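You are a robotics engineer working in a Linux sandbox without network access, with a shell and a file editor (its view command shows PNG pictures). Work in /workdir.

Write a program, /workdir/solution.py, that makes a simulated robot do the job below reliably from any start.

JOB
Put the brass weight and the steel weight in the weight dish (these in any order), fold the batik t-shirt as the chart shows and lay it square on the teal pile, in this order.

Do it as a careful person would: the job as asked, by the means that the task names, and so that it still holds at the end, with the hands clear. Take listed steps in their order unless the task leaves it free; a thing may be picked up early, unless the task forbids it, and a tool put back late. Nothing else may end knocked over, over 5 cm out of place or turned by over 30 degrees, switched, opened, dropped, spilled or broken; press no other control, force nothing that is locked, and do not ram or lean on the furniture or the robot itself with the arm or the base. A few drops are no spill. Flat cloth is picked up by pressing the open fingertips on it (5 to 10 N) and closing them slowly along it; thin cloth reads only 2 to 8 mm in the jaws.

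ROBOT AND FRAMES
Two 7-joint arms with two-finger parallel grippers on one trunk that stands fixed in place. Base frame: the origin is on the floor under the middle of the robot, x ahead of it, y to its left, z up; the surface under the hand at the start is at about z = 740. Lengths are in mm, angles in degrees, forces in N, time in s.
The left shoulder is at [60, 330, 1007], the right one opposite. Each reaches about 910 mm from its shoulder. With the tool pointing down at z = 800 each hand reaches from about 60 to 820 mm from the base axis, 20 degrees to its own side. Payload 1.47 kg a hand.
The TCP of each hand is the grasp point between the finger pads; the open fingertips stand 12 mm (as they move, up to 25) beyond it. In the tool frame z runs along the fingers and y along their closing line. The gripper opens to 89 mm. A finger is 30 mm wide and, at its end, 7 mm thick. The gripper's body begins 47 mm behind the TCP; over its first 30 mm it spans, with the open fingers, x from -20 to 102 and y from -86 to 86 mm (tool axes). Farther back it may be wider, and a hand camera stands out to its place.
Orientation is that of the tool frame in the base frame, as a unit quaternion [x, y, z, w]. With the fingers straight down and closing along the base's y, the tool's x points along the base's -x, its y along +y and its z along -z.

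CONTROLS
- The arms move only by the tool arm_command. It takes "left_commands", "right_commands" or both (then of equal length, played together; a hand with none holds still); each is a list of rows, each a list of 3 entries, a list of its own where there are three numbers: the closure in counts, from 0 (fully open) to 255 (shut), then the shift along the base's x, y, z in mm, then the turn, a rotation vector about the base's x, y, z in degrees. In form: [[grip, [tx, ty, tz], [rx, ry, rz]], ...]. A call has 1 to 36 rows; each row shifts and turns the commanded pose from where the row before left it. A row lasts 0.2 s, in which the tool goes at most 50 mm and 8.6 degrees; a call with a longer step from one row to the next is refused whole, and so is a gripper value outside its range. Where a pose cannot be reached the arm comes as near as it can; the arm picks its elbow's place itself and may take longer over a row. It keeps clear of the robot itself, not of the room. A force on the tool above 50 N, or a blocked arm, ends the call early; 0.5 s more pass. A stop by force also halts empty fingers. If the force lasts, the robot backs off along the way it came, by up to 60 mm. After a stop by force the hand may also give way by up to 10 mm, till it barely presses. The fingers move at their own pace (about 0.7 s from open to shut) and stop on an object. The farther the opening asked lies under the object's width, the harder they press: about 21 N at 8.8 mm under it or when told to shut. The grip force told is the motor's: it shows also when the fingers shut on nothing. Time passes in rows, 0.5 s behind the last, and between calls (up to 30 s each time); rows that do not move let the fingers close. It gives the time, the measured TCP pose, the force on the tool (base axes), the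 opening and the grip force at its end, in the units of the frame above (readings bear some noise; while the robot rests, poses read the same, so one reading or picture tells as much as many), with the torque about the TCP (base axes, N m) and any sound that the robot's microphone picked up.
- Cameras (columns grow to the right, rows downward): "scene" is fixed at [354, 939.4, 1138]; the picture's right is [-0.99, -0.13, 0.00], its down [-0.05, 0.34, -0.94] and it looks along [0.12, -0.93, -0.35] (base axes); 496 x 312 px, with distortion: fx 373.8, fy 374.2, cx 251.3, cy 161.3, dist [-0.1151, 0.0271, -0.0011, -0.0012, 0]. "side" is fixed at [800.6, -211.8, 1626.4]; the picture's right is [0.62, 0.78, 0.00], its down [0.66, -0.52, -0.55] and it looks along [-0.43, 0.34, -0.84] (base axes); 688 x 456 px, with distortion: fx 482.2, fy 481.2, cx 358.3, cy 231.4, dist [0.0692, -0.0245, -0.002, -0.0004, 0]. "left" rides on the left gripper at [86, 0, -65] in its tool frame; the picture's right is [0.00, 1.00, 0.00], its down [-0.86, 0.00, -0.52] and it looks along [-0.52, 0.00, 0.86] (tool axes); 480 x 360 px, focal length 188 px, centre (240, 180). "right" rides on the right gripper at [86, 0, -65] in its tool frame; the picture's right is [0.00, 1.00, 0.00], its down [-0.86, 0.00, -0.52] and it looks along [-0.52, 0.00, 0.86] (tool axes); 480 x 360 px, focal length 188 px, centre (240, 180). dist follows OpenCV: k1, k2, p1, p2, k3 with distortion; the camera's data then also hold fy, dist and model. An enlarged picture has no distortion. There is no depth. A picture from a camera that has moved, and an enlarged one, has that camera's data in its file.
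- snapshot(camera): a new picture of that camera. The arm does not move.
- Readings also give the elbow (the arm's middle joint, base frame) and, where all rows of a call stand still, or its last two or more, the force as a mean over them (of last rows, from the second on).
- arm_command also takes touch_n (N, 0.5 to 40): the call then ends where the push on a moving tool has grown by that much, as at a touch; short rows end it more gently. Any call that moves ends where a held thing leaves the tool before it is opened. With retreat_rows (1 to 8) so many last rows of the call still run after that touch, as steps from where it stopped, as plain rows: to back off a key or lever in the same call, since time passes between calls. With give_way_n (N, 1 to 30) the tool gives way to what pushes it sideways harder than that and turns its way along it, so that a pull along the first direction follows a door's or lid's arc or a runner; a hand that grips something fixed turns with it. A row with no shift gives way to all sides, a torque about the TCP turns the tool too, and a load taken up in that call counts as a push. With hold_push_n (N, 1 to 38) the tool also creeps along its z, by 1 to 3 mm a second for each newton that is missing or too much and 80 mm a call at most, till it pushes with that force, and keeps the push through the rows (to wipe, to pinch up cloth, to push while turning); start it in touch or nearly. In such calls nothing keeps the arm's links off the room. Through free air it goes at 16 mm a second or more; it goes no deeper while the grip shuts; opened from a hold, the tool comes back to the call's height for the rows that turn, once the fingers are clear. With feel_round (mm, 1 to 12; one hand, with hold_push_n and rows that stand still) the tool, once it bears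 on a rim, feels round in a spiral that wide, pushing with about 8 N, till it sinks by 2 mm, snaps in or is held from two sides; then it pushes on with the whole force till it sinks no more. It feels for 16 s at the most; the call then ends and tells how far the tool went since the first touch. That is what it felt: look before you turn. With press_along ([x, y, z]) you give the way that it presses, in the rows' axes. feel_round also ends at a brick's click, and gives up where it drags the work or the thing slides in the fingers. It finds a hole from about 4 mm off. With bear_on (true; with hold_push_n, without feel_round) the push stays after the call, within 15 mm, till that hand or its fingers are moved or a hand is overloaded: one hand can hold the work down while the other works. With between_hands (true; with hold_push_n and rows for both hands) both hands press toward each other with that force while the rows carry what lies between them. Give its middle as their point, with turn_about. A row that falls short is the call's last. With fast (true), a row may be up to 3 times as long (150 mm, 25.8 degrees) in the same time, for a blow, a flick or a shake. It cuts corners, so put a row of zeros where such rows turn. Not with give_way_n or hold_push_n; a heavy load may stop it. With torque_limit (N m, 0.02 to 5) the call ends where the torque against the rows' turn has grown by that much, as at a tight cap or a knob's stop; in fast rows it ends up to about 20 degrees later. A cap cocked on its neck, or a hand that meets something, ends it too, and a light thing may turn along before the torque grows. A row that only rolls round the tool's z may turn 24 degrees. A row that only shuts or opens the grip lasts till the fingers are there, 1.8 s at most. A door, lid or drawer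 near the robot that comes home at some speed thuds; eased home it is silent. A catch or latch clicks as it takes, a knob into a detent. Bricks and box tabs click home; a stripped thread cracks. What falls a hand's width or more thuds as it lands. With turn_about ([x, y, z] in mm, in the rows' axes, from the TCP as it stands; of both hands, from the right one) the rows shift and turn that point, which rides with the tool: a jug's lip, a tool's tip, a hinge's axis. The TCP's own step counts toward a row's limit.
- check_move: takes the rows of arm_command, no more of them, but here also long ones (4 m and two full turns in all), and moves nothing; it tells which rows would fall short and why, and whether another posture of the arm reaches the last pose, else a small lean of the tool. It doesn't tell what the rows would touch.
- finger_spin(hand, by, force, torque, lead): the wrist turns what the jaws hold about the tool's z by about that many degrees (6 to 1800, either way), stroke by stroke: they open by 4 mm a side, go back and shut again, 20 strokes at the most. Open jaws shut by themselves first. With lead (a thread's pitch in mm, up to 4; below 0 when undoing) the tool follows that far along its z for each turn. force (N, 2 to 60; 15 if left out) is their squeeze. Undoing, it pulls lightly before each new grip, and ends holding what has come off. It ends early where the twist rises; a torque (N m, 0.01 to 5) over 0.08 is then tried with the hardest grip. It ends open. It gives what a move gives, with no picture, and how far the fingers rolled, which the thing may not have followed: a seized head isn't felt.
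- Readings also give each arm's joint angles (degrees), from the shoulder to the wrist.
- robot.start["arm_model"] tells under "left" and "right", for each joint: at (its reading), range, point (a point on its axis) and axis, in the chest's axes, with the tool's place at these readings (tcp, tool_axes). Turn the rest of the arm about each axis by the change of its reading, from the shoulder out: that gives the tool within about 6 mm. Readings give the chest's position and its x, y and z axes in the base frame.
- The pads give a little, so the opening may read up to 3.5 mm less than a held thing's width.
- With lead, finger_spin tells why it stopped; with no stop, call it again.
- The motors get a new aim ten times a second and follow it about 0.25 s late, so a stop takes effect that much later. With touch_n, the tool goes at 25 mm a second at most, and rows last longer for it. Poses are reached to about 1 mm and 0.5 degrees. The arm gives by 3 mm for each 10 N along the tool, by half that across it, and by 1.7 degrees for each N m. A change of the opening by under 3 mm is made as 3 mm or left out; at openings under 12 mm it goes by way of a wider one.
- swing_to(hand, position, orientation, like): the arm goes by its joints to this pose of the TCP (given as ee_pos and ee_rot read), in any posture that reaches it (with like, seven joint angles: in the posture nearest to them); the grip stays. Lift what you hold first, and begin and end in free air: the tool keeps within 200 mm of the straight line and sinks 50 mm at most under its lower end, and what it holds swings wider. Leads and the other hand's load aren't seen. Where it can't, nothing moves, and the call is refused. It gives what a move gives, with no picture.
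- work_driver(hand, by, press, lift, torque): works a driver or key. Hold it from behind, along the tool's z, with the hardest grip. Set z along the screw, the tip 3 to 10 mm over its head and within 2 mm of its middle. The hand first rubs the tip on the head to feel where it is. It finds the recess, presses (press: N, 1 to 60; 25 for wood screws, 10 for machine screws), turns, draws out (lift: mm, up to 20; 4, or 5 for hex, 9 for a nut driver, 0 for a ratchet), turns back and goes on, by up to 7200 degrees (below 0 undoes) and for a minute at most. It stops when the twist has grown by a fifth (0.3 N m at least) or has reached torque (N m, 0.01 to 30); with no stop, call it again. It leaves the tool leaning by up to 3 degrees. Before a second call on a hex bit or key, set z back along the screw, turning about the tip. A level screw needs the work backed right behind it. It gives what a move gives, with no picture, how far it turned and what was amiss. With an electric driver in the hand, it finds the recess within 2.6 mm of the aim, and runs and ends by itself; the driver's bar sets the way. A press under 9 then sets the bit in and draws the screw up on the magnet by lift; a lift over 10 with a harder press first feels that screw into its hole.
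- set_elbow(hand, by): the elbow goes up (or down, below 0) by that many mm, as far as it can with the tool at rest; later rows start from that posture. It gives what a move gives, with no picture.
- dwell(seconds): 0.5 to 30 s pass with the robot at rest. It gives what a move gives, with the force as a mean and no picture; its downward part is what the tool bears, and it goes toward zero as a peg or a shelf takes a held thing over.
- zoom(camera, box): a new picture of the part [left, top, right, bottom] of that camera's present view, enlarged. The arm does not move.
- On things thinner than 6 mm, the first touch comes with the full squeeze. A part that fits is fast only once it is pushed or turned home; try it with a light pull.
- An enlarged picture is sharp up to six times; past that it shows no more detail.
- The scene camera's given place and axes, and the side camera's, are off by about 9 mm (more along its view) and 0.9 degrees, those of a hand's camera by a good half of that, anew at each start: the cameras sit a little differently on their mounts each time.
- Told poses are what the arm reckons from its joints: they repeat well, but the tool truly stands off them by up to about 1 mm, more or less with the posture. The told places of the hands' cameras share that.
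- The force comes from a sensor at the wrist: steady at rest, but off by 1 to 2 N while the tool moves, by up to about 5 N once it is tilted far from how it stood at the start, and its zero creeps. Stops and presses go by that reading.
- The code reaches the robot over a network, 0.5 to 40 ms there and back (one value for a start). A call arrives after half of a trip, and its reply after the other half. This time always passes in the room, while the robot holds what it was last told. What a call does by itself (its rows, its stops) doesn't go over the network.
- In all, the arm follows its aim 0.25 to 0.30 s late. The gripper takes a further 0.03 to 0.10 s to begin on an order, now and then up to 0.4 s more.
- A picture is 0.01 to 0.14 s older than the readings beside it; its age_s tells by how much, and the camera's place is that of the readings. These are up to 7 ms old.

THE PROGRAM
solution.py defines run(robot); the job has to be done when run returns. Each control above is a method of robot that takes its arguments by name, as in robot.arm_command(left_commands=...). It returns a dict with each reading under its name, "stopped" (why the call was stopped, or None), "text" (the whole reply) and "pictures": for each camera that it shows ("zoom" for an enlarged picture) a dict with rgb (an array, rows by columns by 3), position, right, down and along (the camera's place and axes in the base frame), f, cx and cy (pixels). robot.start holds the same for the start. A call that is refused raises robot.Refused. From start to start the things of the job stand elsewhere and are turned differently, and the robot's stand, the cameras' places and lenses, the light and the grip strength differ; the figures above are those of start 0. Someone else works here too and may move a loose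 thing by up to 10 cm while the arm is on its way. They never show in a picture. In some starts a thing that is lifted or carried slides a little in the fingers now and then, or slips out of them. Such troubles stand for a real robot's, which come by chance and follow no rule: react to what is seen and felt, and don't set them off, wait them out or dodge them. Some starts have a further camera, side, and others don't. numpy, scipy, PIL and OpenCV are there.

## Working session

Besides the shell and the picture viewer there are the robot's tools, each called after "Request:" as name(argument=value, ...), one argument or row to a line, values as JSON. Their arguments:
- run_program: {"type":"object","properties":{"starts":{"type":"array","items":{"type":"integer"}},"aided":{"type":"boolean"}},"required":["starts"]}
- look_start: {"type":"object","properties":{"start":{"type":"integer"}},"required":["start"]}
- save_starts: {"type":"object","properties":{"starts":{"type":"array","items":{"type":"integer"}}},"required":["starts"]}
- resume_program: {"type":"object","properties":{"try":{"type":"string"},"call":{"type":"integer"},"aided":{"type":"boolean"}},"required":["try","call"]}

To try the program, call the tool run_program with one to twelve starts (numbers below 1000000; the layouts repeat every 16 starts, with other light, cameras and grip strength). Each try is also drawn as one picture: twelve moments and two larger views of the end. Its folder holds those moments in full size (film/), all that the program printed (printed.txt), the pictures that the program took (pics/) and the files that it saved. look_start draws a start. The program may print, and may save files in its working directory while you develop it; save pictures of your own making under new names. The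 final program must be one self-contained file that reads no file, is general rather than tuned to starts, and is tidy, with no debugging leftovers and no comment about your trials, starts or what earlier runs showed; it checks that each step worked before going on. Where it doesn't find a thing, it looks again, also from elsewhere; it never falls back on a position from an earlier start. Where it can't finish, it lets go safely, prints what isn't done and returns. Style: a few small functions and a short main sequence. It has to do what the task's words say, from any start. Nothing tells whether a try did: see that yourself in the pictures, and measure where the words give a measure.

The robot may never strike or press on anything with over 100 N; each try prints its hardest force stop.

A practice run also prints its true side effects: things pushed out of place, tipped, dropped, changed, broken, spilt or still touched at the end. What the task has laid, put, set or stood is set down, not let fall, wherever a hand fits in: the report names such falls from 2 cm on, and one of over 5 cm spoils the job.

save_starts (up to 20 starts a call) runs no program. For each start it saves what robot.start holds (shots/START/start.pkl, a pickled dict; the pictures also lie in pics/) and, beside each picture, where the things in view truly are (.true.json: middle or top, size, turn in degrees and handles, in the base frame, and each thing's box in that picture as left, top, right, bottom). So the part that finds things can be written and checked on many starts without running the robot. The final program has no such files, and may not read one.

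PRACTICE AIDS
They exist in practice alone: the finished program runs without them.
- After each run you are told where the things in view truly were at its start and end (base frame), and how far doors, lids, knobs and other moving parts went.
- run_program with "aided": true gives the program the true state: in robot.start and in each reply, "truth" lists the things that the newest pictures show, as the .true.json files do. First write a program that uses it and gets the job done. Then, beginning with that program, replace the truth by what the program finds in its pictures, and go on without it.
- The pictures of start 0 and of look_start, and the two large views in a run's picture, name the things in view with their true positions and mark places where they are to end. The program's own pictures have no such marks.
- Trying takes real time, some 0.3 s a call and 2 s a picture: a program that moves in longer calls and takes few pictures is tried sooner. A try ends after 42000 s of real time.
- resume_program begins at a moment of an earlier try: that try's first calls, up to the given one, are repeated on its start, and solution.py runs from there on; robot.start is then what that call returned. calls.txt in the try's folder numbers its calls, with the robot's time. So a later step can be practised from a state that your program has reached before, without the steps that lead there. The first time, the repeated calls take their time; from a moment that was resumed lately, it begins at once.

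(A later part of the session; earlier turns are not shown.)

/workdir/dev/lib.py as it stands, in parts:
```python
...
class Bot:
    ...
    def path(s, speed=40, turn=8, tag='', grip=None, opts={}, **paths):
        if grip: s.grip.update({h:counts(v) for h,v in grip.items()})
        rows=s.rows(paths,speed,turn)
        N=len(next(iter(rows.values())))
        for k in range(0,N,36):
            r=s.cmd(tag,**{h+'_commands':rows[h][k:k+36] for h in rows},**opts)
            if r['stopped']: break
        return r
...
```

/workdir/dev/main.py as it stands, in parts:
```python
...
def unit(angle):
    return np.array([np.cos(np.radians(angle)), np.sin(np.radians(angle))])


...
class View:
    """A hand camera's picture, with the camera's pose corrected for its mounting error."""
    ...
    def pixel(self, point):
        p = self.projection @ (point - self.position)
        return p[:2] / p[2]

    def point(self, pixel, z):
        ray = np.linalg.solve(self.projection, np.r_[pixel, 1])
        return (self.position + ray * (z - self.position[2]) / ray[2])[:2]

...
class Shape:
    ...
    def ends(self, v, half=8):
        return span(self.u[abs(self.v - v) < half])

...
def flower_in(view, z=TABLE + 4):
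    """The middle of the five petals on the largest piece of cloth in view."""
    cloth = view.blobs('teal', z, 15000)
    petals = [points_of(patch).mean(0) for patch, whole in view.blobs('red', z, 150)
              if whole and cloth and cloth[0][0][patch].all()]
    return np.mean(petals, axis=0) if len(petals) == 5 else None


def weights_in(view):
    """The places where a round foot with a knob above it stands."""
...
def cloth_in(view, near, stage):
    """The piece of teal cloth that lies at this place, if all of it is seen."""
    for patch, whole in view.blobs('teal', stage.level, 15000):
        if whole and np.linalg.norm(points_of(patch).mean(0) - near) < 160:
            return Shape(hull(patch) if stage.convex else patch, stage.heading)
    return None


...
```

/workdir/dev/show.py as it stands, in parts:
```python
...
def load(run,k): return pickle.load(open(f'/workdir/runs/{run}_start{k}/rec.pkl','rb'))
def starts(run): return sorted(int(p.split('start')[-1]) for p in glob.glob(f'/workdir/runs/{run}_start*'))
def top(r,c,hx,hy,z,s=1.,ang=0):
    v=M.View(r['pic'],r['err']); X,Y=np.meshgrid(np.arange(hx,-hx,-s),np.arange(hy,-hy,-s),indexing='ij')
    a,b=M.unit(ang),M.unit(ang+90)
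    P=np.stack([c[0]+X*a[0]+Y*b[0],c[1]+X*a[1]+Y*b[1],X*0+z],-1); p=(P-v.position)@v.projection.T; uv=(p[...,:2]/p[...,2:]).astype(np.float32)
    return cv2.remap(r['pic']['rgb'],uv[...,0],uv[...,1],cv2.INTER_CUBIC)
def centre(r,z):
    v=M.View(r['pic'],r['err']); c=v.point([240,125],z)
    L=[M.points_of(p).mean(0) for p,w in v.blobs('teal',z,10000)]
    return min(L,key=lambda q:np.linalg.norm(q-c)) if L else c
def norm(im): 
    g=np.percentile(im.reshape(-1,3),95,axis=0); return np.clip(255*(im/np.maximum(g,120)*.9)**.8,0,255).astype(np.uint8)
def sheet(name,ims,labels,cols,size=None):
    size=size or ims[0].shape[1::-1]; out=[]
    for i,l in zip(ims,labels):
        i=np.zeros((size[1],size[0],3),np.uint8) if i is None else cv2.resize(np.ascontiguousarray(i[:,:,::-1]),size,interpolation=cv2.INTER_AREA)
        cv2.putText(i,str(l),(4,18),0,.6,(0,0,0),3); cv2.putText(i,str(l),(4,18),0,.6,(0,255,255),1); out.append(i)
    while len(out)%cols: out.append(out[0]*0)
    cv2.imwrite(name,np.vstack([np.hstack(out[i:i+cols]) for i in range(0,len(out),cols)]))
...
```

Request:
run_program(
  starts=[336,337,338,339,340,341,342,343,344,345,346,347],
  aided=false,
)

```text
start 336: the program ran to its end; ended at 280 s after 156 calls; force stops 0; side effects: none; picture: runs/024_start336/film.png
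truly, at the start (base frame, mm): brass weight middle [390.0, 250.0, 758.0], turned -77.0 degrees; weight dish top [290.0, 350.0, 745.0], turned -90.0 degrees; steel weight middle [391.0, -211.0, 758.0], turned -109.0 degrees; batik t-shirt middle [456.0, 20.0, 742.0], its own corners (two of the hem, then the upper outer ends) [[224.0, 186.0, 742.0], [225.0, -146.0, 744.0], [571.0, -232.0, 743.0], [571.0, 272.0, 743.0]], the middle of its top edge [659.0, 20.0, 742.0], 100% lying open; weight dish middle [290.0, 350.0, 751.0], turned -90.0 degrees; folded batik t-shirt middle [345.0, -390.0, 771.0], turned -100.0 degrees; folded batik t-shirt middle [355.0, -393.0, 750.0], turned -103.0 degrees; folding chart middle [793.0, 91.0, 873.0], turned -94.0 degrees
truly, at the end (base frame, mm): brass weight middle [291.0, 378.0, 763.0], turned -77.0 degrees; weight dish top [290.0, 350.0, 745.0], turned -90.0 degrees; steel weight middle [291.0, 321.0, 763.0], turned -108.0 degrees; batik t-shirt middle [328.0, -389.0, 793.0], its own corners (two of the hem, then the upper outer ends) [[446.0, -361.0, 785.0], [417.0, -436.0, 791.0], [367.0, -335.0, 791.0], [345.0, -461.0, 796.0]], the middle of its top edge [440.0, -418.0, 785.0], 27% lying open; folded batik t-shirt middle [342.0, -393.0, 771.0], turned -102.0 degrees; weight dish middle [290.0, 350.0, 751.0], turned -90.0 degrees; folded batik t-shirt middle [351.0, -398.0, 750.0], turned -103.0 degrees

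start 337: the program ran to its end; ended at 376 s after 202 calls; force stops 0; side effects: none; picture: runs/024_start337/film.png
truly, at the start (base frame, mm): brass weight middle [386.0, -13.0, 760.0], turned -96.0 degrees; weight dish top [390.0, 200.0, 745.0], turned -90.0 degrees; steel weight middle [491.0, -357.0, 758.0], turned -71.0 degrees; batik t-shirt middle [556.0, -130.0, 742.0], its own corners (two of the hem, then the upper outer ends) [[324.0, 37.0, 742.0], [325.0, -296.0, 742.0], [671.0, -382.0, 743.0], [671.0, 123.0, 743.0]], the middle of its top edge [759.0, -130.0, 742.0], 100% lying open; weight dish middle [390.0, 200.0, 751.0], turned -90.0 degrees; folded batik t-shirt middle [514.0, -592.0, 771.0], turned -76.0 degrees; folded batik t-shirt middle [524.0, -579.0, 750.0], turned -79.0 degrees
truly, at the end (base frame, mm): brass weight middle [391.0, 228.0, 763.0], turned -96.0 degrees; weight dish top [390.0, 200.0, 745.0], turned -90.0 degrees; steel weight middle [392.0, 172.0, 763.0], turned -80.0 degrees; batik t-shirt middle [500.0, -603.0, 792.0], its own corners (two of the hem, then the upper outer ends) [[612.0, -549.0, 789.0], [612.0, -647.0, 787.0], [519.0, -548.0, 791.0], [540.0, -660.0, 797.0]], the middle of its top edge [605.0, -562.0, 791.0], 27% lying open; folded batik t-shirt middle [515.0, -596.0, 771.0], turned -79.0 degrees; folded batik t-shirt middle [526.0, -587.0, 750.0], turned -79.0 degrees; weight dish middle [390.0, 200.0, 751.0], turned -90.0 degrees

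start 338: the program ran to its end; ended at 287 s after 156 calls; force stops 0; side effects: none; picture: runs/024_start338/film.png
truly, at the start (base frame, mm): brass weight middle [275.0, -15.0, 760.0], turned -94.0 degrees; weight dish top [290.0, 200.0, 745.0], turned -90.0 degrees; steel weight middle [392.0, -367.0, 758.0], turned -105.0 degrees; batik t-shirt middle [456.0, -130.0, 742.0], its own corners (two of the hem, then the upper outer ends) [[224.0, 37.0, 742.0], [225.0, -296.0, 742.0], [571.0, -382.0, 743.0], [571.0, 123.0, 743.0]], the middle of its top edge [659.0, -130.0, 742.0], 100% lying open; folded batik t-shirt middle [446.0, -546.0, 771.0], turned -108.0 degrees; weight dish middle [290.0, 200.0, 751.0], turned -90.0 degrees; folded batik t-shirt middle [455.0, -544.0, 750.0], turned -111.0 degrees
truly, at the end (base frame, mm): brass weight middle [290.0, 227.0, 763.0], turned -95.0 degrees; weight dish top [290.0, 200.0, 745.0], turned -90.0 degrees; steel weight middle [291.0, 172.0, 763.0], turned -105.0 degrees; batik t-shirt middle [427.0, -547.0, 794.0], its own corners (two of the hem, then the upper outer ends) [[540.0, -552.0, 792.0], [513.0, -621.0, 786.0], [468.0, -507.0, 791.0], [446.0, -622.0, 804.0]], the middle of its top edge [534.0, -583.0, 787.0], 26% lying open; folded batik t-shirt middle [441.0, -549.0, 771.0], turned -111.0 degrees; folded batik t-shirt middle [449.0, -549.0, 750.0], turned -111.0 degrees; weight dish middle [290.0, 200.0, 751.0], turned -90.0 degrees

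start 339: the program ran to its end; ended at 297 s after 158 calls; force stops 0; side effects: none; picture: runs/024_start339/film.png
truly, at the start (base frame, mm): brass weight middle [279.0, 132.0, 760.0], turned -89.0 degrees; weight dish top [290.0, 350.0, 745.0], turned -90.0 degrees; steel weight middle [313.0, -196.0, 758.0], turned -89.0 degrees; batik t-shirt middle [456.0, 20.0, 742.0], its own corners (two of the hem, then the upper outer ends) [[224.0, 186.0, 742.0], [225.0, -146.0, 742.0], [571.0, -232.0, 743.0], [571.0, 272.0, 743.0]], the middle of its top edge [659.0, 20.0, 742.0], 100% lying open; weight dish middle [290.0, 350.0, 751.0], turned -90.0 degrees; folded batik t-shirt middle [471.0, -434.0, 771.0], turned -115.0 degrees; folded batik t-shirt middle [480.0, -430.0, 750.0], turned -118.0 degrees; folding chart middle [784.0, 93.0, 873.0], turned -92.0 degrees
truly, at the end (base frame, mm): brass weight middle [291.0, 378.0, 763.0], turned -90.0 degrees; weight dish top [290.0, 350.0, 745.0], turned -90.0 degrees; steel weight middle [290.0, 322.0, 763.0], turned -89.0 degrees; batik t-shirt middle [458.0, -430.0, 793.0], its own corners (two of the hem, then the upper outer ends) [[562.0, -446.0, 796.0], [525.0, -511.0, 788.0], [506.0, -390.0, 791.0], [468.0, -497.0, 796.0]], the middle of its top edge [566.0, -476.0, 785.0], 28% lying open; folded batik t-shirt middle [468.0, -437.0, 771.0], turned -117.0 degrees; weight dish middle [290.0, 350.0, 751.0], turned -90.0 degrees; folded batik t-shirt middle [475.0, -435.0, 750.0], turned -118.0 degrees

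start 340: the program ran to its end; ended at 287 s after 156 calls; force stops 0; side effects: none; picture: runs/024_start340/film.png
truly, at the start (base frame, mm): brass weight middle [280.0, -10.0, 760.0], turned -90.0 degrees; weight dish top [290.0, 200.0, 745.0], turned -90.0 degrees; steel weight middle [385.0, -377.0, 758.0], turned -92.0 degrees; batik t-shirt middle [456.0, -130.0, 742.0], its own corners (two of the hem, then the upper outer ends) [[224.0, 37.0, 742.0], [225.0, -296.0, 744.0], [571.0, -382.0, 743.0], [571.0, 123.0, 743.0]], the middle of its top edge [659.0, -130.0, 742.0], 100% lying open; weight dish middle [290.0, 200.0, 751.0], turned -90.0 degrees; folded batik t-shirt middle [358.0, -590.0, 771.0], turned -113.0 degrees; folded batik t-shirt middle [367.0, -586.0, 750.0], turned -116.0 degrees
truly, at the end (base frame, mm): brass weight middle [290.0, 228.0, 763.0], turned -90.0 degrees; weight dish top [290.0, 200.0, 745.0], turned -90.0 degrees; steel weight middle [290.0, 172.0, 763.0], turned -92.0 degrees; batik t-shirt middle [341.0, -585.0, 795.0], its own corners (two of the hem, then the upper outer ends) [[450.0, -602.0, 790.0], [418.0, -657.0, 787.0], [385.0, -541.0, 791.0], [338.0, -654.0, 803.0]], the middle of its top edge [443.0, -636.0, 784.0], 26% lying open; folded batik t-shirt middle [356.0, -593.0, 771.0], turned -116.0 degrees; folded batik t-shirt middle [363.0, -590.0, 750.0], turned -116.0 degrees; weight dish middle [290.0, 200.0, 751.0], turned -90.0 degrees

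start 341: the program ran to its end; ended at 294 s after 156 calls; force stops 0; side effects: none; picture: runs/024_start341/film.png
truly, at the start (base frame, mm): brass weight middle [399.0, 202.0, 758.0], turned -124.0 degrees; weight dish top [290.0, 300.0, 745.0], turned -90.0 degrees; steel weight middle [332.0, -250.0, 758.0], turned -97.0 degrees; batik t-shirt middle [456.0, -30.0, 742.0], its own corners (two of the hem, then the upper outer ends) [[225.0, 136.0, 742.0], [225.0, -196.0, 742.0], [571.0, -282.0, 743.0], [571.0, 222.0, 743.0]], the middle of its top edge [659.0, -30.0, 742.0], 100% lying open; weight dish middle [290.0, 300.0, 751.0], turned -90.0 degrees; folded batik t-shirt middle [414.0, -432.0, 771.0], turned -68.0 degrees; folded batik t-shirt middle [422.0, -424.0, 750.0], turned -70.0 degrees; folding chart middle [825.0, -131.0, 873.0], turned -102.0 degrees
truly, at the end (base frame, mm): brass weight middle [291.0, 328.0, 763.0], turned -124.0 degrees; weight dish top [290.0, 300.0, 745.0], turned -90.0 degrees; steel weight middle [291.0, 272.0, 763.0], turned -97.0 degrees; batik t-shirt middle [398.0, -440.0, 792.0], its own corners (two of the hem, then the upper outer ends) [[497.0, -364.0, 792.0], [526.0, -453.0, 789.0], [395.0, -382.0, 791.0], [445.0, -487.0, 797.0]], the middle of its top edge [500.0, -408.0, 790.0], 27% lying open; folded batik t-shirt middle [414.0, -435.0, 771.0], turned -70.0 degrees; weight dish middle [290.0, 300.0, 751.0], turned -90.0 degrees; folded batik t-shirt middle [422.0, -430.0, 750.0], turned -71.0 degrees

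start 342: the program ran to its end; ended at 293 s after 156 calls; force stops 0; side effects: none; picture: runs/024_start342/film.png
truly, at the start (base frame, mm): brass weight middle [469.0, 188.0, 758.0], turned -91.0 degrees; weight dish top [440.0, 300.0, 745.0], turned -90.0 degrees; steel weight middle [449.0, -236.0, 758.0], turned -62.0 degrees; batik t-shirt middle [606.0, -30.0, 742.0], its own corners (two of the hem, then the upper outer ends) [[375.0, 137.0, 742.0], [375.0, -196.0, 742.0], [721.0, -282.0, 743.0], [721.0, 223.0, 743.0]], the middle of its top edge [809.0, -30.0, 742.0], 100% lying open; weight dish middle [440.0, 300.0, 751.0], turned -90.0 degrees
truly, at the end (base frame, mm): brass weight middle [440.0, 329.0, 763.0], turned -91.0 degrees; weight dish top [440.0, 300.0, 745.0], turned -90.0 degrees; steel weight middle [441.0, 271.0, 763.0], turned -62.0 degrees; batik t-shirt middle [526.0, -451.0, 795.0], its own corners (two of the hem, then the upper outer ends) [[621.0, -395.0, 786.0], [643.0, -476.0, 786.0], [531.0, -394.0, 794.0], [577.0, -502.0, 806.0]], the middle of its top edge [630.0, -412.0, 785.0], 26% lying open; folded batik t-shirt middle [541.0, -447.0, 771.0], turned -75.0 degrees; folded batik t-shirt middle [551.0, -439.0, 750.0], turned -75.0 degrees; weight dish middle [440.0, 300.0, 751.0], turned -90.0 degrees

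start 343: the program ran to its end; ended at 287 s after 156 calls; force stops 0; side effects: none; picture: runs/024_start343/film.png
truly, at the start (base frame, mm): brass weight middle [331.0, 90.0, 760.0], turned -105.0 degrees; weight dish top [340.0, 300.0, 745.0], turned -90.0 degrees; steel weight middle [354.0, -227.0, 758.0], turned -81.0 degrees; batik t-shirt middle [506.0, -30.0, 742.0], its own corners (two of the hem, then the upper outer ends) [[274.0, 137.0, 742.0], [275.0, -196.0, 742.0], [621.0, -282.0, 743.0], [621.0, 223.0, 743.0]], the middle of its top edge [709.0, -30.0, 742.0], 100% lying open; weight dish middle [340.0, 300.0, 751.0], turned -90.0 degrees; folded batik t-shirt middle [468.0, -449.0, 771.0], turned -65.0 degrees; folded batik t-shirt middle [475.0, -444.0, 750.0], turned -67.0 degrees
truly, at the end (base frame, mm): brass weight middle [343.0, 328.0, 763.0], turned -104.0 degrees; weight dish top [340.0, 300.0, 745.0], turned -90.0 degrees; steel weight middle [342.0, 272.0, 763.0], turned -81.0 degrees; batik t-shirt middle [453.0, -458.0, 794.0], its own corners (two of the hem, then the upper outer ends) [[549.0, -388.0, 791.0], [559.0, -450.0, 790.0], [451.0, -396.0, 794.0], [511.0, -495.0, 795.0]], the middle of its top edge [550.0, -406.0, 793.0], 26% lying open; folded batik t-shirt middle [467.0, -454.0, 771.0], turned -68.0 degrees; weight dish middle [340.0, 300.0, 751.0], turned -90.0 degrees; folded batik t-shirt middle [475.0, -450.0, 750.0], turned -68.0 degrees

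start 344: the program ran to its end; ended at 321 s after 175 calls; force stops 0; side effects: none; picture: runs/024_start344/film.png
truly, at the start (base frame, mm): brass weight middle [391.0, 174.0, 758.0], turned -78.0 degrees; weight dish top [340.0, 300.0, 745.0], turned -90.0 degrees; steel weight middle [328.0, -143.0, 760.0], turned -83.0 degrees; batik t-shirt middle [506.0, -30.0, 742.0], its own corners (two of the hem, then the upper outer ends) [[275.0, 137.0, 742.0], [275.0, -196.0, 743.0], [621.0, -282.0, 743.0], [621.0, 223.0, 743.0]], the middle of its top edge [709.0, -30.0, 742.0], 100% lying open; weight dish middle [340.0, 300.0, 751.0], turned -90.0 degrees; folded batik t-shirt middle [432.0, -450.0, 771.0], turned -80.0 degrees
truly, at the end (base frame, mm): brass weight middle [341.0, 329.0, 763.0], turned -78.0 degrees; weight dish top [340.0, 300.0, 745.0], turned -90.0 degrees; steel weight middle [342.0, 271.0, 763.0], turned -86.0 degrees; batik t-shirt middle [415.0, -456.0, 793.0], its own corners (two of the hem, then the upper outer ends) [[516.0, -391.0, 784.0], [524.0, -494.0, 786.0], [431.0, -393.0, 793.0], [450.0, -515.0, 799.0]], the middle of its top edge [530.0, -442.0, 783.0], 28% lying open; folded batik t-shirt middle [428.0, -455.0, 771.0], turned -83.0 degrees; weight dish middle [340.0, 300.0, 751.0], turned -90.0 degrees; folded batik t-shirt middle [438.0, -446.0, 750.0], turned -83.0 degrees

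start 345: the program ran to its end; ended at 291 s after 156 calls; force stops 0; side effects: none; picture: runs/024_start345/film.png
truly, at the start (base frame, mm): brass weight middle [441.0, 124.0, 758.0], turned -69.0 degrees; weight dish top [340.0, 250.0, 745.0], turned -90.0 degrees; steel weight middle [372.0, -291.0, 758.0], turned -81.0 degrees; batik t-shirt middle [506.0, -80.0, 742.0], its own corners (two of the hem, then the upper outer ends) [[275.0, 87.0, 742.0], [275.0, -246.0, 742.0], [621.0, -332.0, 743.0], [621.0, 173.0, 743.0]], the middle of its top edge [709.0, -80.0, 742.0], 100% lying open; weight dish middle [340.0, 250.0, 751.0], turned -90.0 degrees; folded batik t-shirt middle [479.0, -557.0, 771.0], turned -82.0 degrees
truly, at the end (base frame, mm): brass weight middle [342.0, 278.0, 763.0], turned -69.0 degrees; weight dish top [340.0, 250.0, 745.0], turned -90.0 degrees; steel weight middle [341.0, 222.0, 763.0], turned -81.0 degrees; batik t-shirt middle [466.0, -558.0, 794.0], its own corners (two of the hem, then the upper outer ends) [[560.0, -535.0, 790.0], [571.0, -586.0, 786.0], [485.0, -500.0, 798.0], [517.0, -607.0, 797.0]], the middle of its top edge [578.0, -549.0, 783.0], 27% lying open; folded batik t-shirt middle [478.0, -560.0, 771.0], turned -85.0 degrees; folded batik t-shirt middle [490.0, -553.0, 750.0], turned -85.0 degrees; weight dish middle [340.0, 250.0, 751.0], turned -90.0 degrees

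start 346: the program ran to its end; ended at 315 s after 175 calls; force stops 0; side effects: none; picture: runs/024_start346/film.png
truly, at the start (base frame, mm): brass weight middle [488.0, 170.0, 758.0], turned -114.0 degrees; weight dish top [390.0, 300.0, 745.0], turned -90.0 degrees; steel weight middle [380.0, -150.0, 760.0], turned -90.0 degrees; batik t-shirt middle [556.0, -30.0, 742.0], its own corners (two of the hem, then the upper outer ends) [[325.0, 136.0, 742.0], [325.0, -196.0, 743.0], [671.0, -282.0, 743.0], [671.0, 222.0, 743.0]], the middle of its top edge [759.0, -30.0, 742.0], 100% lying open; weight dish middle [390.0, 300.0, 751.0], turned -90.0 degrees; folded batik t-shirt middle [473.0, -402.0, 771.0], turned -78.0 degrees; folded batik t-shirt middle [483.0, -389.0, 750.0], turned -80.0 degrees
truly, at the end (base frame, mm): brass weight middle [391.0, 327.0, 763.0], turned -117.0 degrees; weight dish top [390.0, 300.0, 745.0], turned -90.0 degrees; steel weight middle [391.0, 272.0, 763.0], turned -90.0 degrees; batik t-shirt middle [457.0, -407.0, 794.0], its own corners (two of the hem, then the upper outer ends) [[560.0, -349.0, 783.0], [557.0, -434.0, 786.0], [480.0, -348.0, 796.0], [509.0, -461.0, 799.0]], the middle of its top edge [569.0, -385.0, 783.0], 26% lying open; folded batik t-shirt middle [469.0, -406.0, 771.0], turned -80.0 degrees; weight dish middle [390.0, 300.0, 751.0], turned -90.0 degrees; folded batik t-shirt middle [479.0, -397.0, 750.0], turned -80.0 degrees

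start 347: the program ran to its end; ended at 289 s after 156 calls; force stops 0; side effects: none; picture: runs/024_start347/film.png
truly, at the start (base frame, mm): brass weight middle [330.0, 40.0, 760.0], turned -90.0 degrees; weight dish top [340.0, 250.0, 745.0], turned -90.0 degrees; steel weight middle [405.0, -305.0, 758.0], turned -93.0 degrees; batik t-shirt middle [506.0, -80.0, 742.0], its own corners (two of the hem, then the upper outer ends) [[274.0, 87.0, 742.0], [275.0, -246.0, 742.0], [621.0, -332.0, 743.0], [621.0, 173.0, 743.0]], the middle of its top edge [709.0, -80.0, 742.0], 100% lying open; weight dish middle [340.0, 250.0, 751.0], turned -90.0 degrees; folded batik t-shirt middle [487.0, -479.0, 771.0], turned -103.0 degrees; folded batik t-shirt middle [496.0, -480.0, 750.0], turned -106.0 degrees
truly, at the end (base frame, mm): brass weight middle [341.0, 279.0, 763.0], turned -98.0 degrees; weight dish top [340.0, 250.0, 745.0], turned -90.0 degrees; steel weight middle [341.0, 222.0, 763.0], turned -94.0 degrees; batik t-shirt middle [473.0, -479.0, 794.0], its own corners (two of the hem, then the upper outer ends) [[578.0, -486.0, 793.0], [563.0, -543.0, 789.0], [512.0, -431.0, 796.0], [498.0, -545.0, 798.0]], the middle of its top edge [586.0, -502.0, 786.0], 26% lying open; folded batik t-shirt middle [486.0, -483.0, 771.0], turned -106.0 degrees; folded batik t-shirt middle [494.0, -486.0, 750.0], turned -106.0 degrees; weight dish middle [340.0, 250.0, 751.0], turned -90.0 degrees
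```

```bash
cd /workdir; ls runs/024_start336 runs/024_start336/film; ls runs/024_start336/pics | wc -l; ls runs/024_start336/pics | tail -12; cat runs/024_start3*/printed.txt; cat runs/024_start336/pics/$(ls runs/024_start336/pics | grep json | tail -1); grep -n snapshot runs/024_start336/calls.txt | cut -c1-80 | head -50; head -5 runs/024_start336/calls.txt | cut -c1-300
```

```text
runs/024_start336:
calls.txt
film
film.png
pics
printed.txt
solution.py

runs/024_start336/film:
00_0s.png
01_21s.png
02_40s.png
03_56s.png
04_75s.png
05_94s.png
06_116s.png
07_143s.png
08_172s.png
09_204s.png
10_245s.png
11_280s.png
92
159_right.json
159_right.png
169_left.json
169_left.png
177_right.json
177_right.png
178_right.json
178_right.png
180_right.json
180_right.png
188_right.json
188_right.png
{"position": [369.6, -390.5, 1127.6], "right": [-0.0014, -1.0, -0.0011], "down": [-0.9623, 0.001, 0.2721], "along": [-0.2721, 0.0014, -0.9623], "f": 188.2, "cx": 240.0, "cy": 180.0, "age_s": 0.051}4:4 11.2 s snapshot
7:7 17.3 s snapshot
9:9 19.1 s snapshot
11:11 20.8 s snapshot
13:13 24.1 s snapshot
15:15 25.9 s snapshot
17:17 31.4 s snapshot
19:19 33.2 s snapshot
22:22 39.8 s snapshot
24:24 42.4 s snapshot
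26:26 44.9 s snapshot
28:28 48.9 s snapshot
30:30 50.9 s snapshot
32:32 56.4 s snapshot
34:34 58.1 s snapshot
37:37 63.2 s snapshot
39:39 64.5 s snapshot
41:41 66.9 s snapshot
44:44 72.4 s snapshot
47:47 77.4 s snapshot
56:56 89.9 s snapshot
58:58 91.2 s snapshot
60:60 93.5 s snapshot
63:63 98.2 s snapshot
66:66 105.0 s snapshot
75:75 121.4 s snapshot
77:77 122.7 s snapshot
80:80 127.7 s snapshot
92:92 158.5 s snapshot
103:103 185.1 s snapshot
109:109 203.9 s snapshot
110:110 204.2 s snapshot
117:117 214.6 s snapshot
119:119 217.3 s snapshot
121:121 219.0 s snapshot
128:128 230.5 s snapshot
130:130 232.6 s snapshot
139:139 254.2 s snapshot
146:146 267.5 s snapshot
147:147 267.8 s snapshot
149:149 268.9 s snapshot
156:156 280.2 s snapshot
1 4.6 s swing_to
2 7.7 s swing_to
3 11.2 s arm_command
4 11.2 s snapshot
5 14.4 s swing_to
```

```bash
cd /workdir; cat > dev/unaided.py <<'E'
"""python dev/unaided.py RUN: sheets and measures of a plain (uninstrumented) run. True end pose of the pile's top shirt from dev/ends_RUN.py"""
import sys,glob,json,re; sys.path.insert(0,'/workdir/dev')
from show import *
from scipy.optimize import least_squares
np.set_printoptions(precision=0,suppress=True)
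def pics(run,k):
    out=[]
    for p in sorted(glob.glob(f'/workdir/runs/{run}_start{k}/pics/*.json')):
        n,cam=os.path.basename(p)[:-5].split('_',1)
        if cam not in('left','right') or int(n)==0: continue
        d=json.load(open(p)); d['position']=np.array(d['position']); d['rgb']=cv2.imread(p[:-4]+'png')[:,:,::-1].copy(); out.append((int(n),cam,d))
    return out
def calib(L):
    S=[]
    for _,_,d in L:
        v=M.View(d,np.zeros(6)); f=M.flower_in(v)
        if f is not None: S.append((d,v.pixel(np.r_[f,744]),f))
    mis=lambda x:np.r_[np.ravel([M.View(d,x[:6]).point(p,744)-x[6:] for d,p,_ in S])/.7,x[:3]/4,x[3:6]/.4]
    return least_squares(mis,np.r_[np.zeros(6),S[0][2]],loss='soft_l1',f_scale=2).x[:6]
def errs(P):
    i=[j for j,p in enumerate(P) if p[1]=='left'][0]
    return dict(left=calib(P[i:i+7]),right=calib(P[i+7:i+14]))
def recs(run,k):
    P=pics(run,k); E=errs(P); return [dict(n=n,hand=c,pic=d,err=E[c]) for n,c,d in P]
if __name__=='__main__':
    run=sys.argv[1]; ends=eval(open(f'/workdir/dev/ends_{run}.py').read()); S=[k for k in starts(run) if k in ends]; A=[];B=[]
    for k in S:
        R=recs(run,k); x,y,yaw,nx,ny=ends[k]; c=np.array([x,y]); r=R[-1]
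        im=norm(top(r,c,150,150,797,.8,yaw+90)).copy(); cv2.rectangle(im,(75,50),(300,325),(255,255,0),1); A.append(im)
        ax=np.array([M.unit(yaw+90),M.unit(yaw+180)]); st=M.cloth_in(M.View(r['pic'],r['err']),c,M.STACK); q=(st.points-c)@ax.T
        print(k,'outline',q.min(0),q.max(0),'size',np.ptp(q,axis=0),'neck',(np.array([nx,ny])-c)@ax.T,'turn %.1f'%(st.heading-yaw-90))
        i=[j for j,r in enumerate(R) if r['hand']=='left'][-1]; r=R[i-1]; B.append(norm(top(r,centre(r,750),150,150,750,.8,-90)))
    sheet('/tmp/c.png',A,S,4,(375,375)); sheet('/tmp/a.png',B,S,4,(300,300))
E
cat > dev/ends_024.py <<'E'
{336:(342,-393,-102,440,-418),337:(515,-596,-79,605,-562),338:(441,-549,-111,534,-583),339:(468,-437,-117,566,-476),340:(356,-593,-116,443,-636),341:(414,-435,-70,500,-408),
342:(541,-447,-75,630,-412),343:(467,-454,-68,550,-406),344:(428,-455,-83,530,-442),345:(478,-560,-85,578,-549),346:(469,-406,-80,569,-385),347:(486,-483,-106,586,-502)}
E
python dev/unaided.py 024
```

```text
336 outline [-116.  -91.] [112. 100.] size [228. 191.] neck [101.  -4.] turn -0.8
337 outline [-113. -103.] [108.  94.] size [221. 197.] neck [95. 16.] turn 0.5
338 outline [-113.  -91.] [111.  94.] size [224. 185.] neck [99.  2.] turn 0.5
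339 outline [-112.  -88.] [118.  98.] size [230. 186.] neck [105.  10.] turn 1.5
340 outline [-114.  -90.] [111.  93.] size [224. 183.] neck [97. -1.] turn 1.2
341 outline [-114.  -96.] [105.  96.] size [219. 193.] neck [90. -4.] turn -1.8
342 outline [-115.  -85.] [105.  96.] size [220. 181.] neck [95. 11.] turn 1.8
343 outline [-111.  -87.] [108.  98.] size [219. 186.] neck [95. 13.] turn 1.2
344 outline [-112.  -99.] [112. 102.] size [224. 201.] neck [103.   0.] turn 0.2
345 outline [-114.  -89.] [109.  99.] size [223. 188.] neck [101.   2.] turn 0.8
346 outline [-114.  -93.] [112.  93.] size [226. 186.] neck [102.   3.] turn -1.5
347 outline [-112.  -91.] [116.  94.] size [228. 185.] neck [101.   9.] turn 2.0
```

View /tmp/c.png

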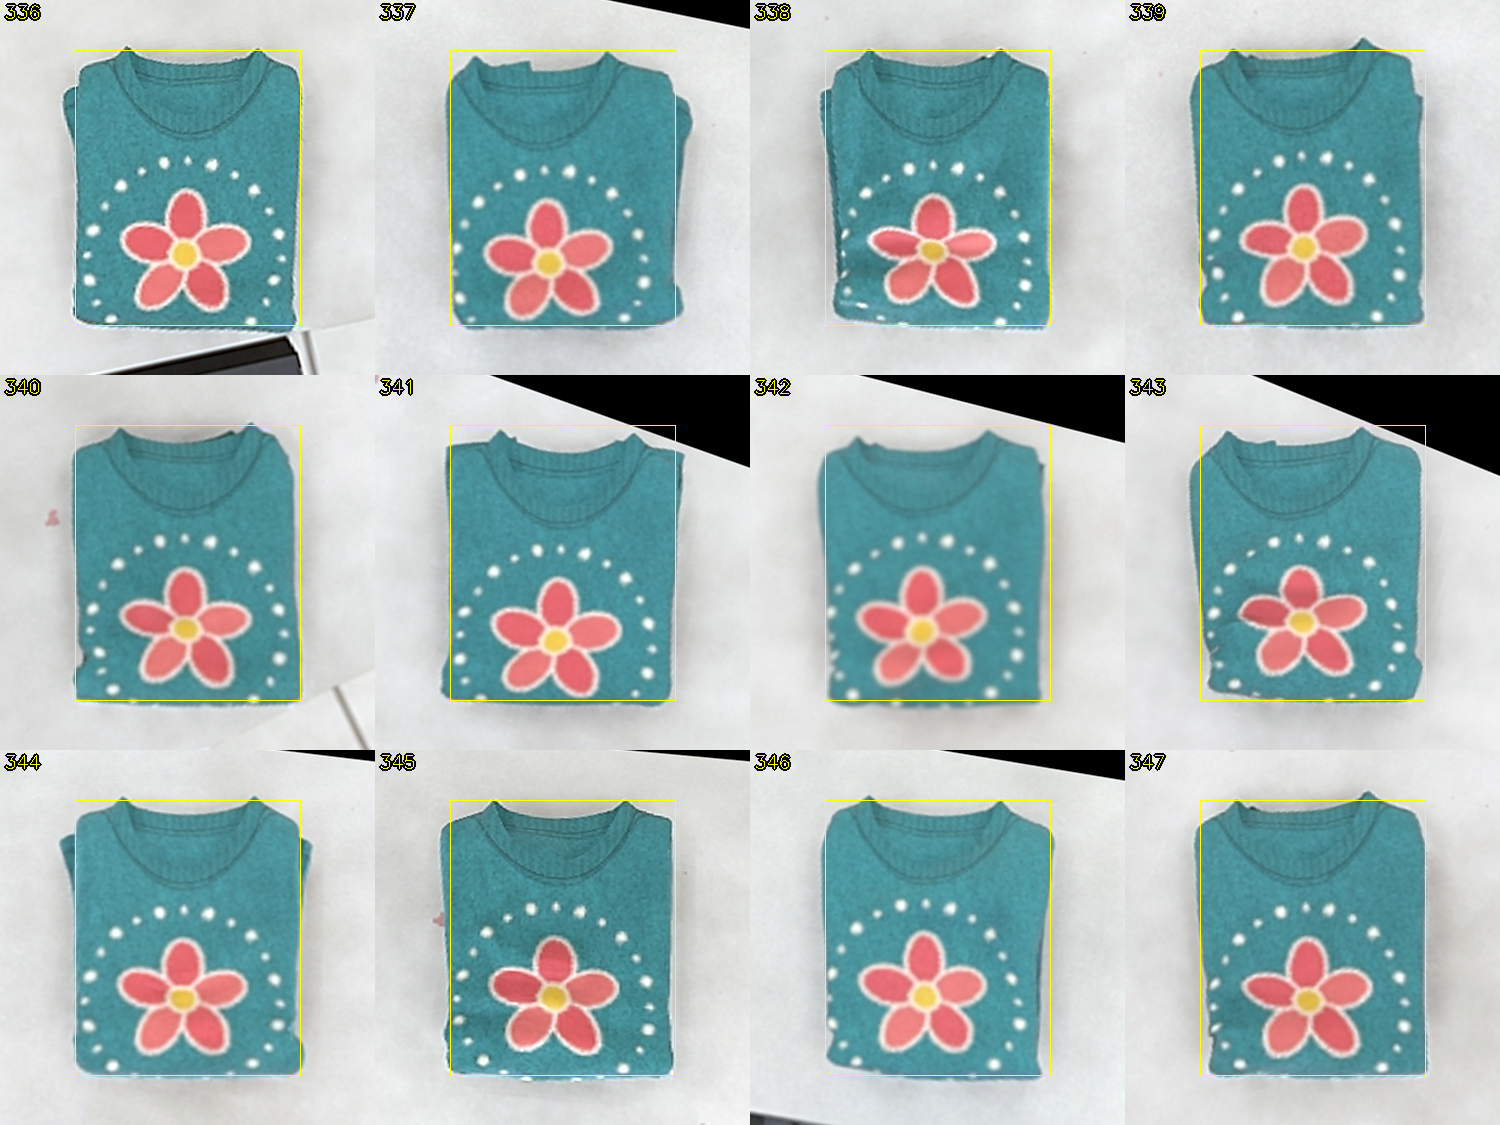

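```bash
cd /workdir; cp solution.py dev/good024.py; for k in 336 337 344 346; do echo == $k; awk '{printf "%s%s ", ($4=="snapshot"?"S":$4=="swing_to"?"w":"a"), (NR%10==0?"("$1")":"")}' runs/024_start$k/calls.txt; echo; done; python - <<'E'
import cv2
im=cv2.imread('/workdir/runs/024_start337/film.png'); print(im.shape)
E
```

```text
== 336
w w a S w a S a S a(10) S a S a S a S a S w(20) a S a S a S a S a S(30) a S a S w a S a S a(40) S w a S w a S a a a(50) a a a a a S a S a S(60) w a S w a S a a a a(70) a a a a S a S w a S(80) w w a a a a a a a w(90) a S w w a a a a a a(100) w a S w w a a a S S(110) a a a a w a S a S a(120) S w a a a a a S a S(130) w w a a a a a a S a(140) a a a w a S S a S w(150) a a a a a S 
== 337
w w a S w a S a S a(10) S a S a S a S a S w(20) a S a S a S a S a S(30) a S a S w a S a S a(40) S w a S w a S a a a(50) a a a a a S a S a S(60) w a S a S a a a a a(70) a a w a S a S a S w(80) a S a S a a a a a a(90) a w a S a S a S w a(100) S a S a a a a a a a(110) w a S a S w a S w w(120) a a a a a a a w a S(130) w w a a a a a a w a(140) S w w a a a S S a a(150) a a w a S a S a S w(160) a a a a a S a S w w(170) a a a a a a S a a a(180) a w a S w w a a a w(190) a S S a S w a a a a(200) a S 
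== 344
w w a S w a S a S a(10) S a S a S a S a S w(20) a S a S a S a S a S(30) a S a S w a S a S a(40) S w a S w a S a a a(50) a a a a a S a S a S(60) w a S w a S a a a a(70) a a a a S a S a S w(80) a S w a S a a a a a(90) a a a S a S w a S w(100) w a a a a a a a w a(110) S w w a a a a a a w(120) a S w w a a a S S a(130) a a a w a S a S a S(140) w a a a a a S a S w(150) w a a a a a a S a a(160) a a w a S S a S w a(170) a a a a S 
== 346
w w a S w a S a S a(10) S a S a S a S a S w(20) a S a S a S a S a S(30) a S a S w a S a S a(40) S w a S w a S a a a(50) a a a a a S a S a S(60) w a S w a S a a a a(70) a a a a S a S a S w(80) a S w a S a a a a a(90) a a a S a S w a S w(100) w a a a a a a a w a(110) S w w a a a a a a w(120) a S w w a a a S S a(130) a a a w a S a S a S(140) w a a a a a S a S w(150) w a a a a a a S a a(160) a a w a S S a S w a(170) a a a a S 
(1000, 1280, 3)
```

View /workdir/runs/024_start337/film.png

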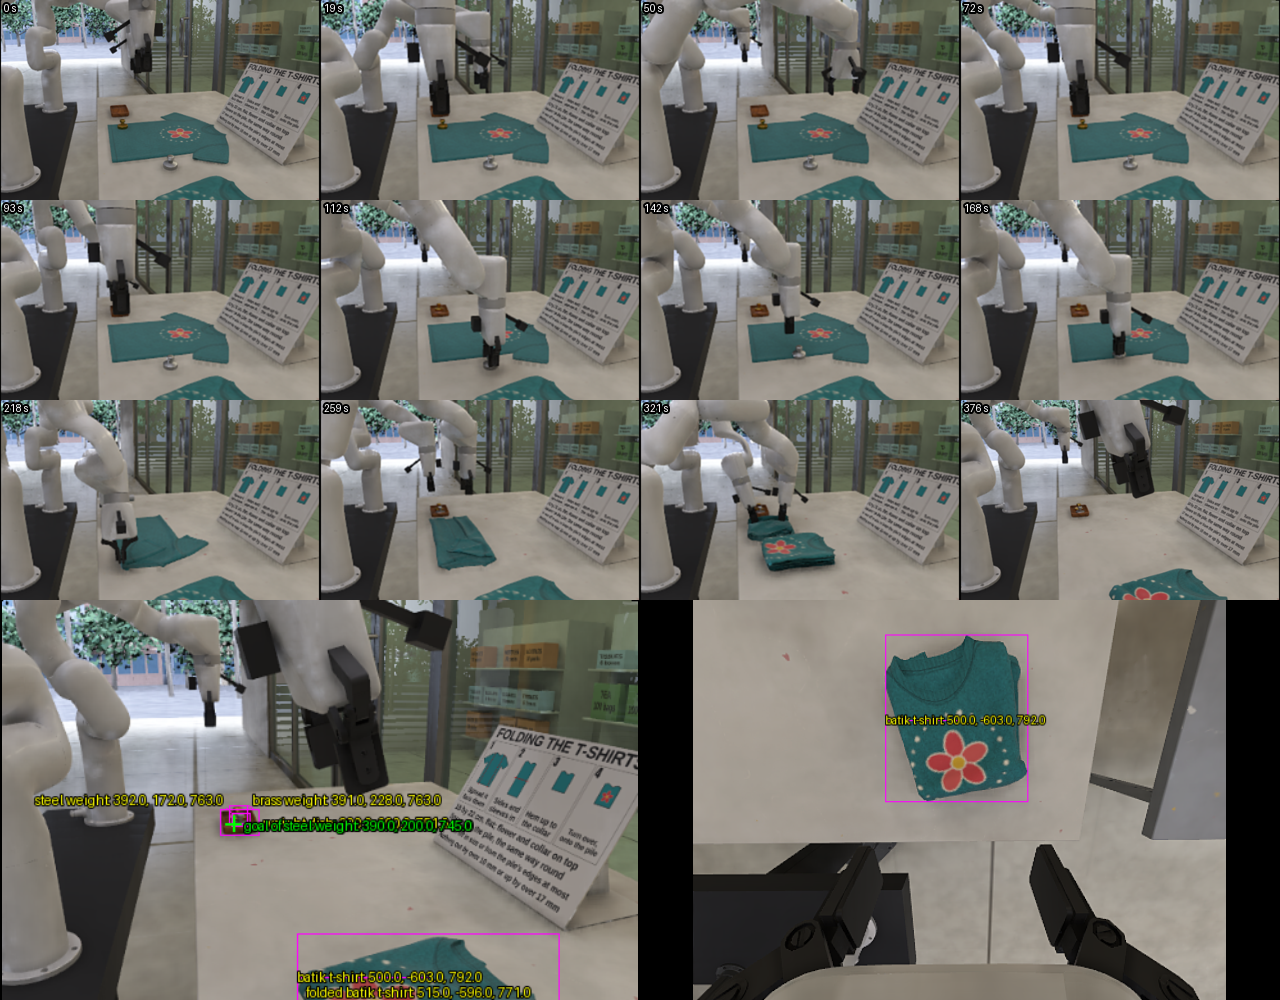

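```bash
cd /workdir; python - <<'E'
import sys; sys.path.insert(0,'dev')
from unaided import *
for k in (337,344,346):
    R=recs('024',k); print('==',k)
    ims=[];lab=[]
    for r in R[15:]:
        v=M.View(r['pic'],r['err']); 
        if len(ims)>=(24 if k==337 else 18): break
        print(r['n'],r['hand'],r['pic']['position'],[w for w in M.weights_in(v)])
        ims.append(r['pic']['rgb']); lab.append(f"{k} {r['n']} {r['hand']}")
    sheet(f'/tmp/w{k}.png',ims[3:],lab[3:],4,(400,300))
E
sed -n 60,80p runs/024_start344/calls.txt; sed -n 60,80p runs/024_start346/calls.txt
```

```text
== 337
46 left [ 475.  172. 1090.] [array([384., -16.])]
48 left [454. 200. 969.] [array([385., -17.])]
50 left [ 525.   61. 1091.] [array([384., -14.])]
54 right [ 524. -320. 1089.] [array([384., -11.]), array([ 492., -356.])]
58 left [446. -12. 969.] [array([385., -13.])]
70 left [ 474.  170. 1090.] [array([390., 229.])]
72 left [453. 201. 970.] [array([390., 229.])]
75 left [ 526.   60. 1089.] [array([389., 231.])]
79 right [ 523. -322. 1089.] [array([ 492., -356.])]
81 right [ 556. -355.  969.] [array([ 492., -357.])]
93 left [ 474.  170. 1090.] [array([391., 228.])]
95 left [454. 202. 969.] [array([389., 229.])]
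98 left [ 524.   60. 1091.] [array([389., 232.]), array([ 477., -288.])]
101 right [ 524. -322. 1089.] [array([ 478., -281.])]
104 right [ 539. -288.  969.] [array([ 476., -281.])]
116 left [ 475.  172. 1090.] [array([390., 228.])]
118 left [454. 200. 970.] [array([390., 229.])]
120 left [ 537.   59. 1140.] [array([389., 232.]), array([ 473., -293.])]
124 right [ 537. -320. 1139.] [array([ 473., -287.])]
126 right [ 536. -293.  969.] [array([ 473., -288.])]
138 left [ 474.  172. 1090.] [array([390., 229.]), array([392., 172.])]
140 left [455. 200. 970.] [array([390., 229.]), array([391., 172.])]
144 right [ 561. -131. 1217.] [array([390., 175.]), array([390., 231.])]
158 right [ 512. -132. 1168.] [array([390., 175.]), array([390., 232.])]
== 344
46 left [ 425.  271. 1090.] [array([391., 174.])]
48 left [402. 300. 970.] [array([391., 173.])]
51 left [ 474.  161. 1088.] [array([390., 175.]), array([ 326., -149.])]
55 right [ 475. -220. 1089.] [array([ 327., -144.]), array([391., 175.])]
59 left [452. 178. 970.] [array([390., 174.])]
70 left [ 425.  270. 1090.] [array([340., 329.])]
72 left [404. 299. 969.] [array([338., 330.])]
75 left [ 473.  159. 1090.] [array([ 326., -151.]), array([338., 333.])]
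79 right [ 474. -221. 1089.] [array([ 326., -142.])]
83 left [ 388. -153.  970.] [array([ 326., -145.])]
94 left [ 424.  271. 1089.] [array([339., 330.]), array([328., -96.])]
96 left [404. 299. 970.] [array([340., 330.])]
98 left [ 475.  159. 1090.] [array([338., 333.]), array([326., -94.])]
102 right [ 475. -220. 1089.] [array([327., -85.])]
106 left [389. -92. 970.] [array([327., -87.])]
116 left [ 425.  270. 1089.] [array([339., 330.]), array([341., 272.])]
118 left [403. 299. 970.] [array([338., 330.]), array([340., 271.])]
122 right [ 510.  -33. 1217.] [array([340., 275.]), array([340., 333.])]
== 346
47 left [ 474.  270. 1090.] [array([488., 171.])]
49 left [453. 298. 970.] [array([490., 169.])]
51 left [ 525.  160. 1090.] [array([488., 169.]), array([ 378., -156.])]
55 right [ 526. -222. 1089.] [array([ 379., -149.])]
59 left [550. 171. 970.] [array([489., 169.])]
70 left [ 474.  270. 1090.] [array([489., 169.])]
72 left [454. 300. 970.] [array([490., 167.])]
75 left [ 524.  159. 1090.] [array([488., 167.]), array([ 378., -156.])]
78 right [ 524. -220. 1088.] [array([ 379., -149.])]
82 left [550. 168. 970.] [array([489., 167.])]
93 left [ 474.  270. 1090.] [array([390., 327.])]
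95 left [453. 299. 970.] [array([390., 328.])]
98 left [ 525.  159. 1089.] [array([388., 331.]), array([ 379., -155.])]
101 right [ 524. -222. 1088.] [array([ 380., -150.])]
105 left [ 441. -156.  969.] [array([ 380., -150.])]
116 left [ 474.  271. 1091.] [array([390., 327.]), array([390., 272.])]
118 left [454. 298. 968.] [array([390., 328.]), array([390., 272.])]
122 right [ 561.  -30. 1218.] [array([391., 276.]), array([391., 332.])]
60 93.2 s snapshot
61 96.2 s swing_to
62 98.8 s arm_command
63 98.8 s snapshot
64 101.9 s swing_to
65 105.6 s arm_command
66 105.6 s snapshot
67 108.0 s arm_command
68 110.5 s arm_command
69 111.7 s arm_command
70 113.7 s arm_command
71 114.8 s arm_command
72 116.6 s arm_command
73 117.4 s arm_command
74 119.5 s arm_command
75 119.6 s snapshot
76 121.1 s arm_command
77 121.1 s snapshot
78 123.5 s arm_command
79 123.5 s snapshot
80 126.6 s swing_to
60 94.8 s snapshot
61 97.3 s swing_to
62 99.3 s arm_command
63 99.3 s snapshot
64 102.4 s swing_to
65 105.3 s arm_command
66 105.3 s snapshot
67 107.0 s arm_command
68 109.5 s arm_command
69 111.4 s arm_command
70 113.8 s arm_command
71 115.4 s arm_command
72 116.3 s arm_command
73 117.6 s arm_command
74 119.0 s arm_command
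75 119.0 s snapshot
76 120.3 s arm_command
77 120.3 s snapshot
78 122.6 s arm_command
79 122.6 s snapshot
80 125.0 s swing_to
```

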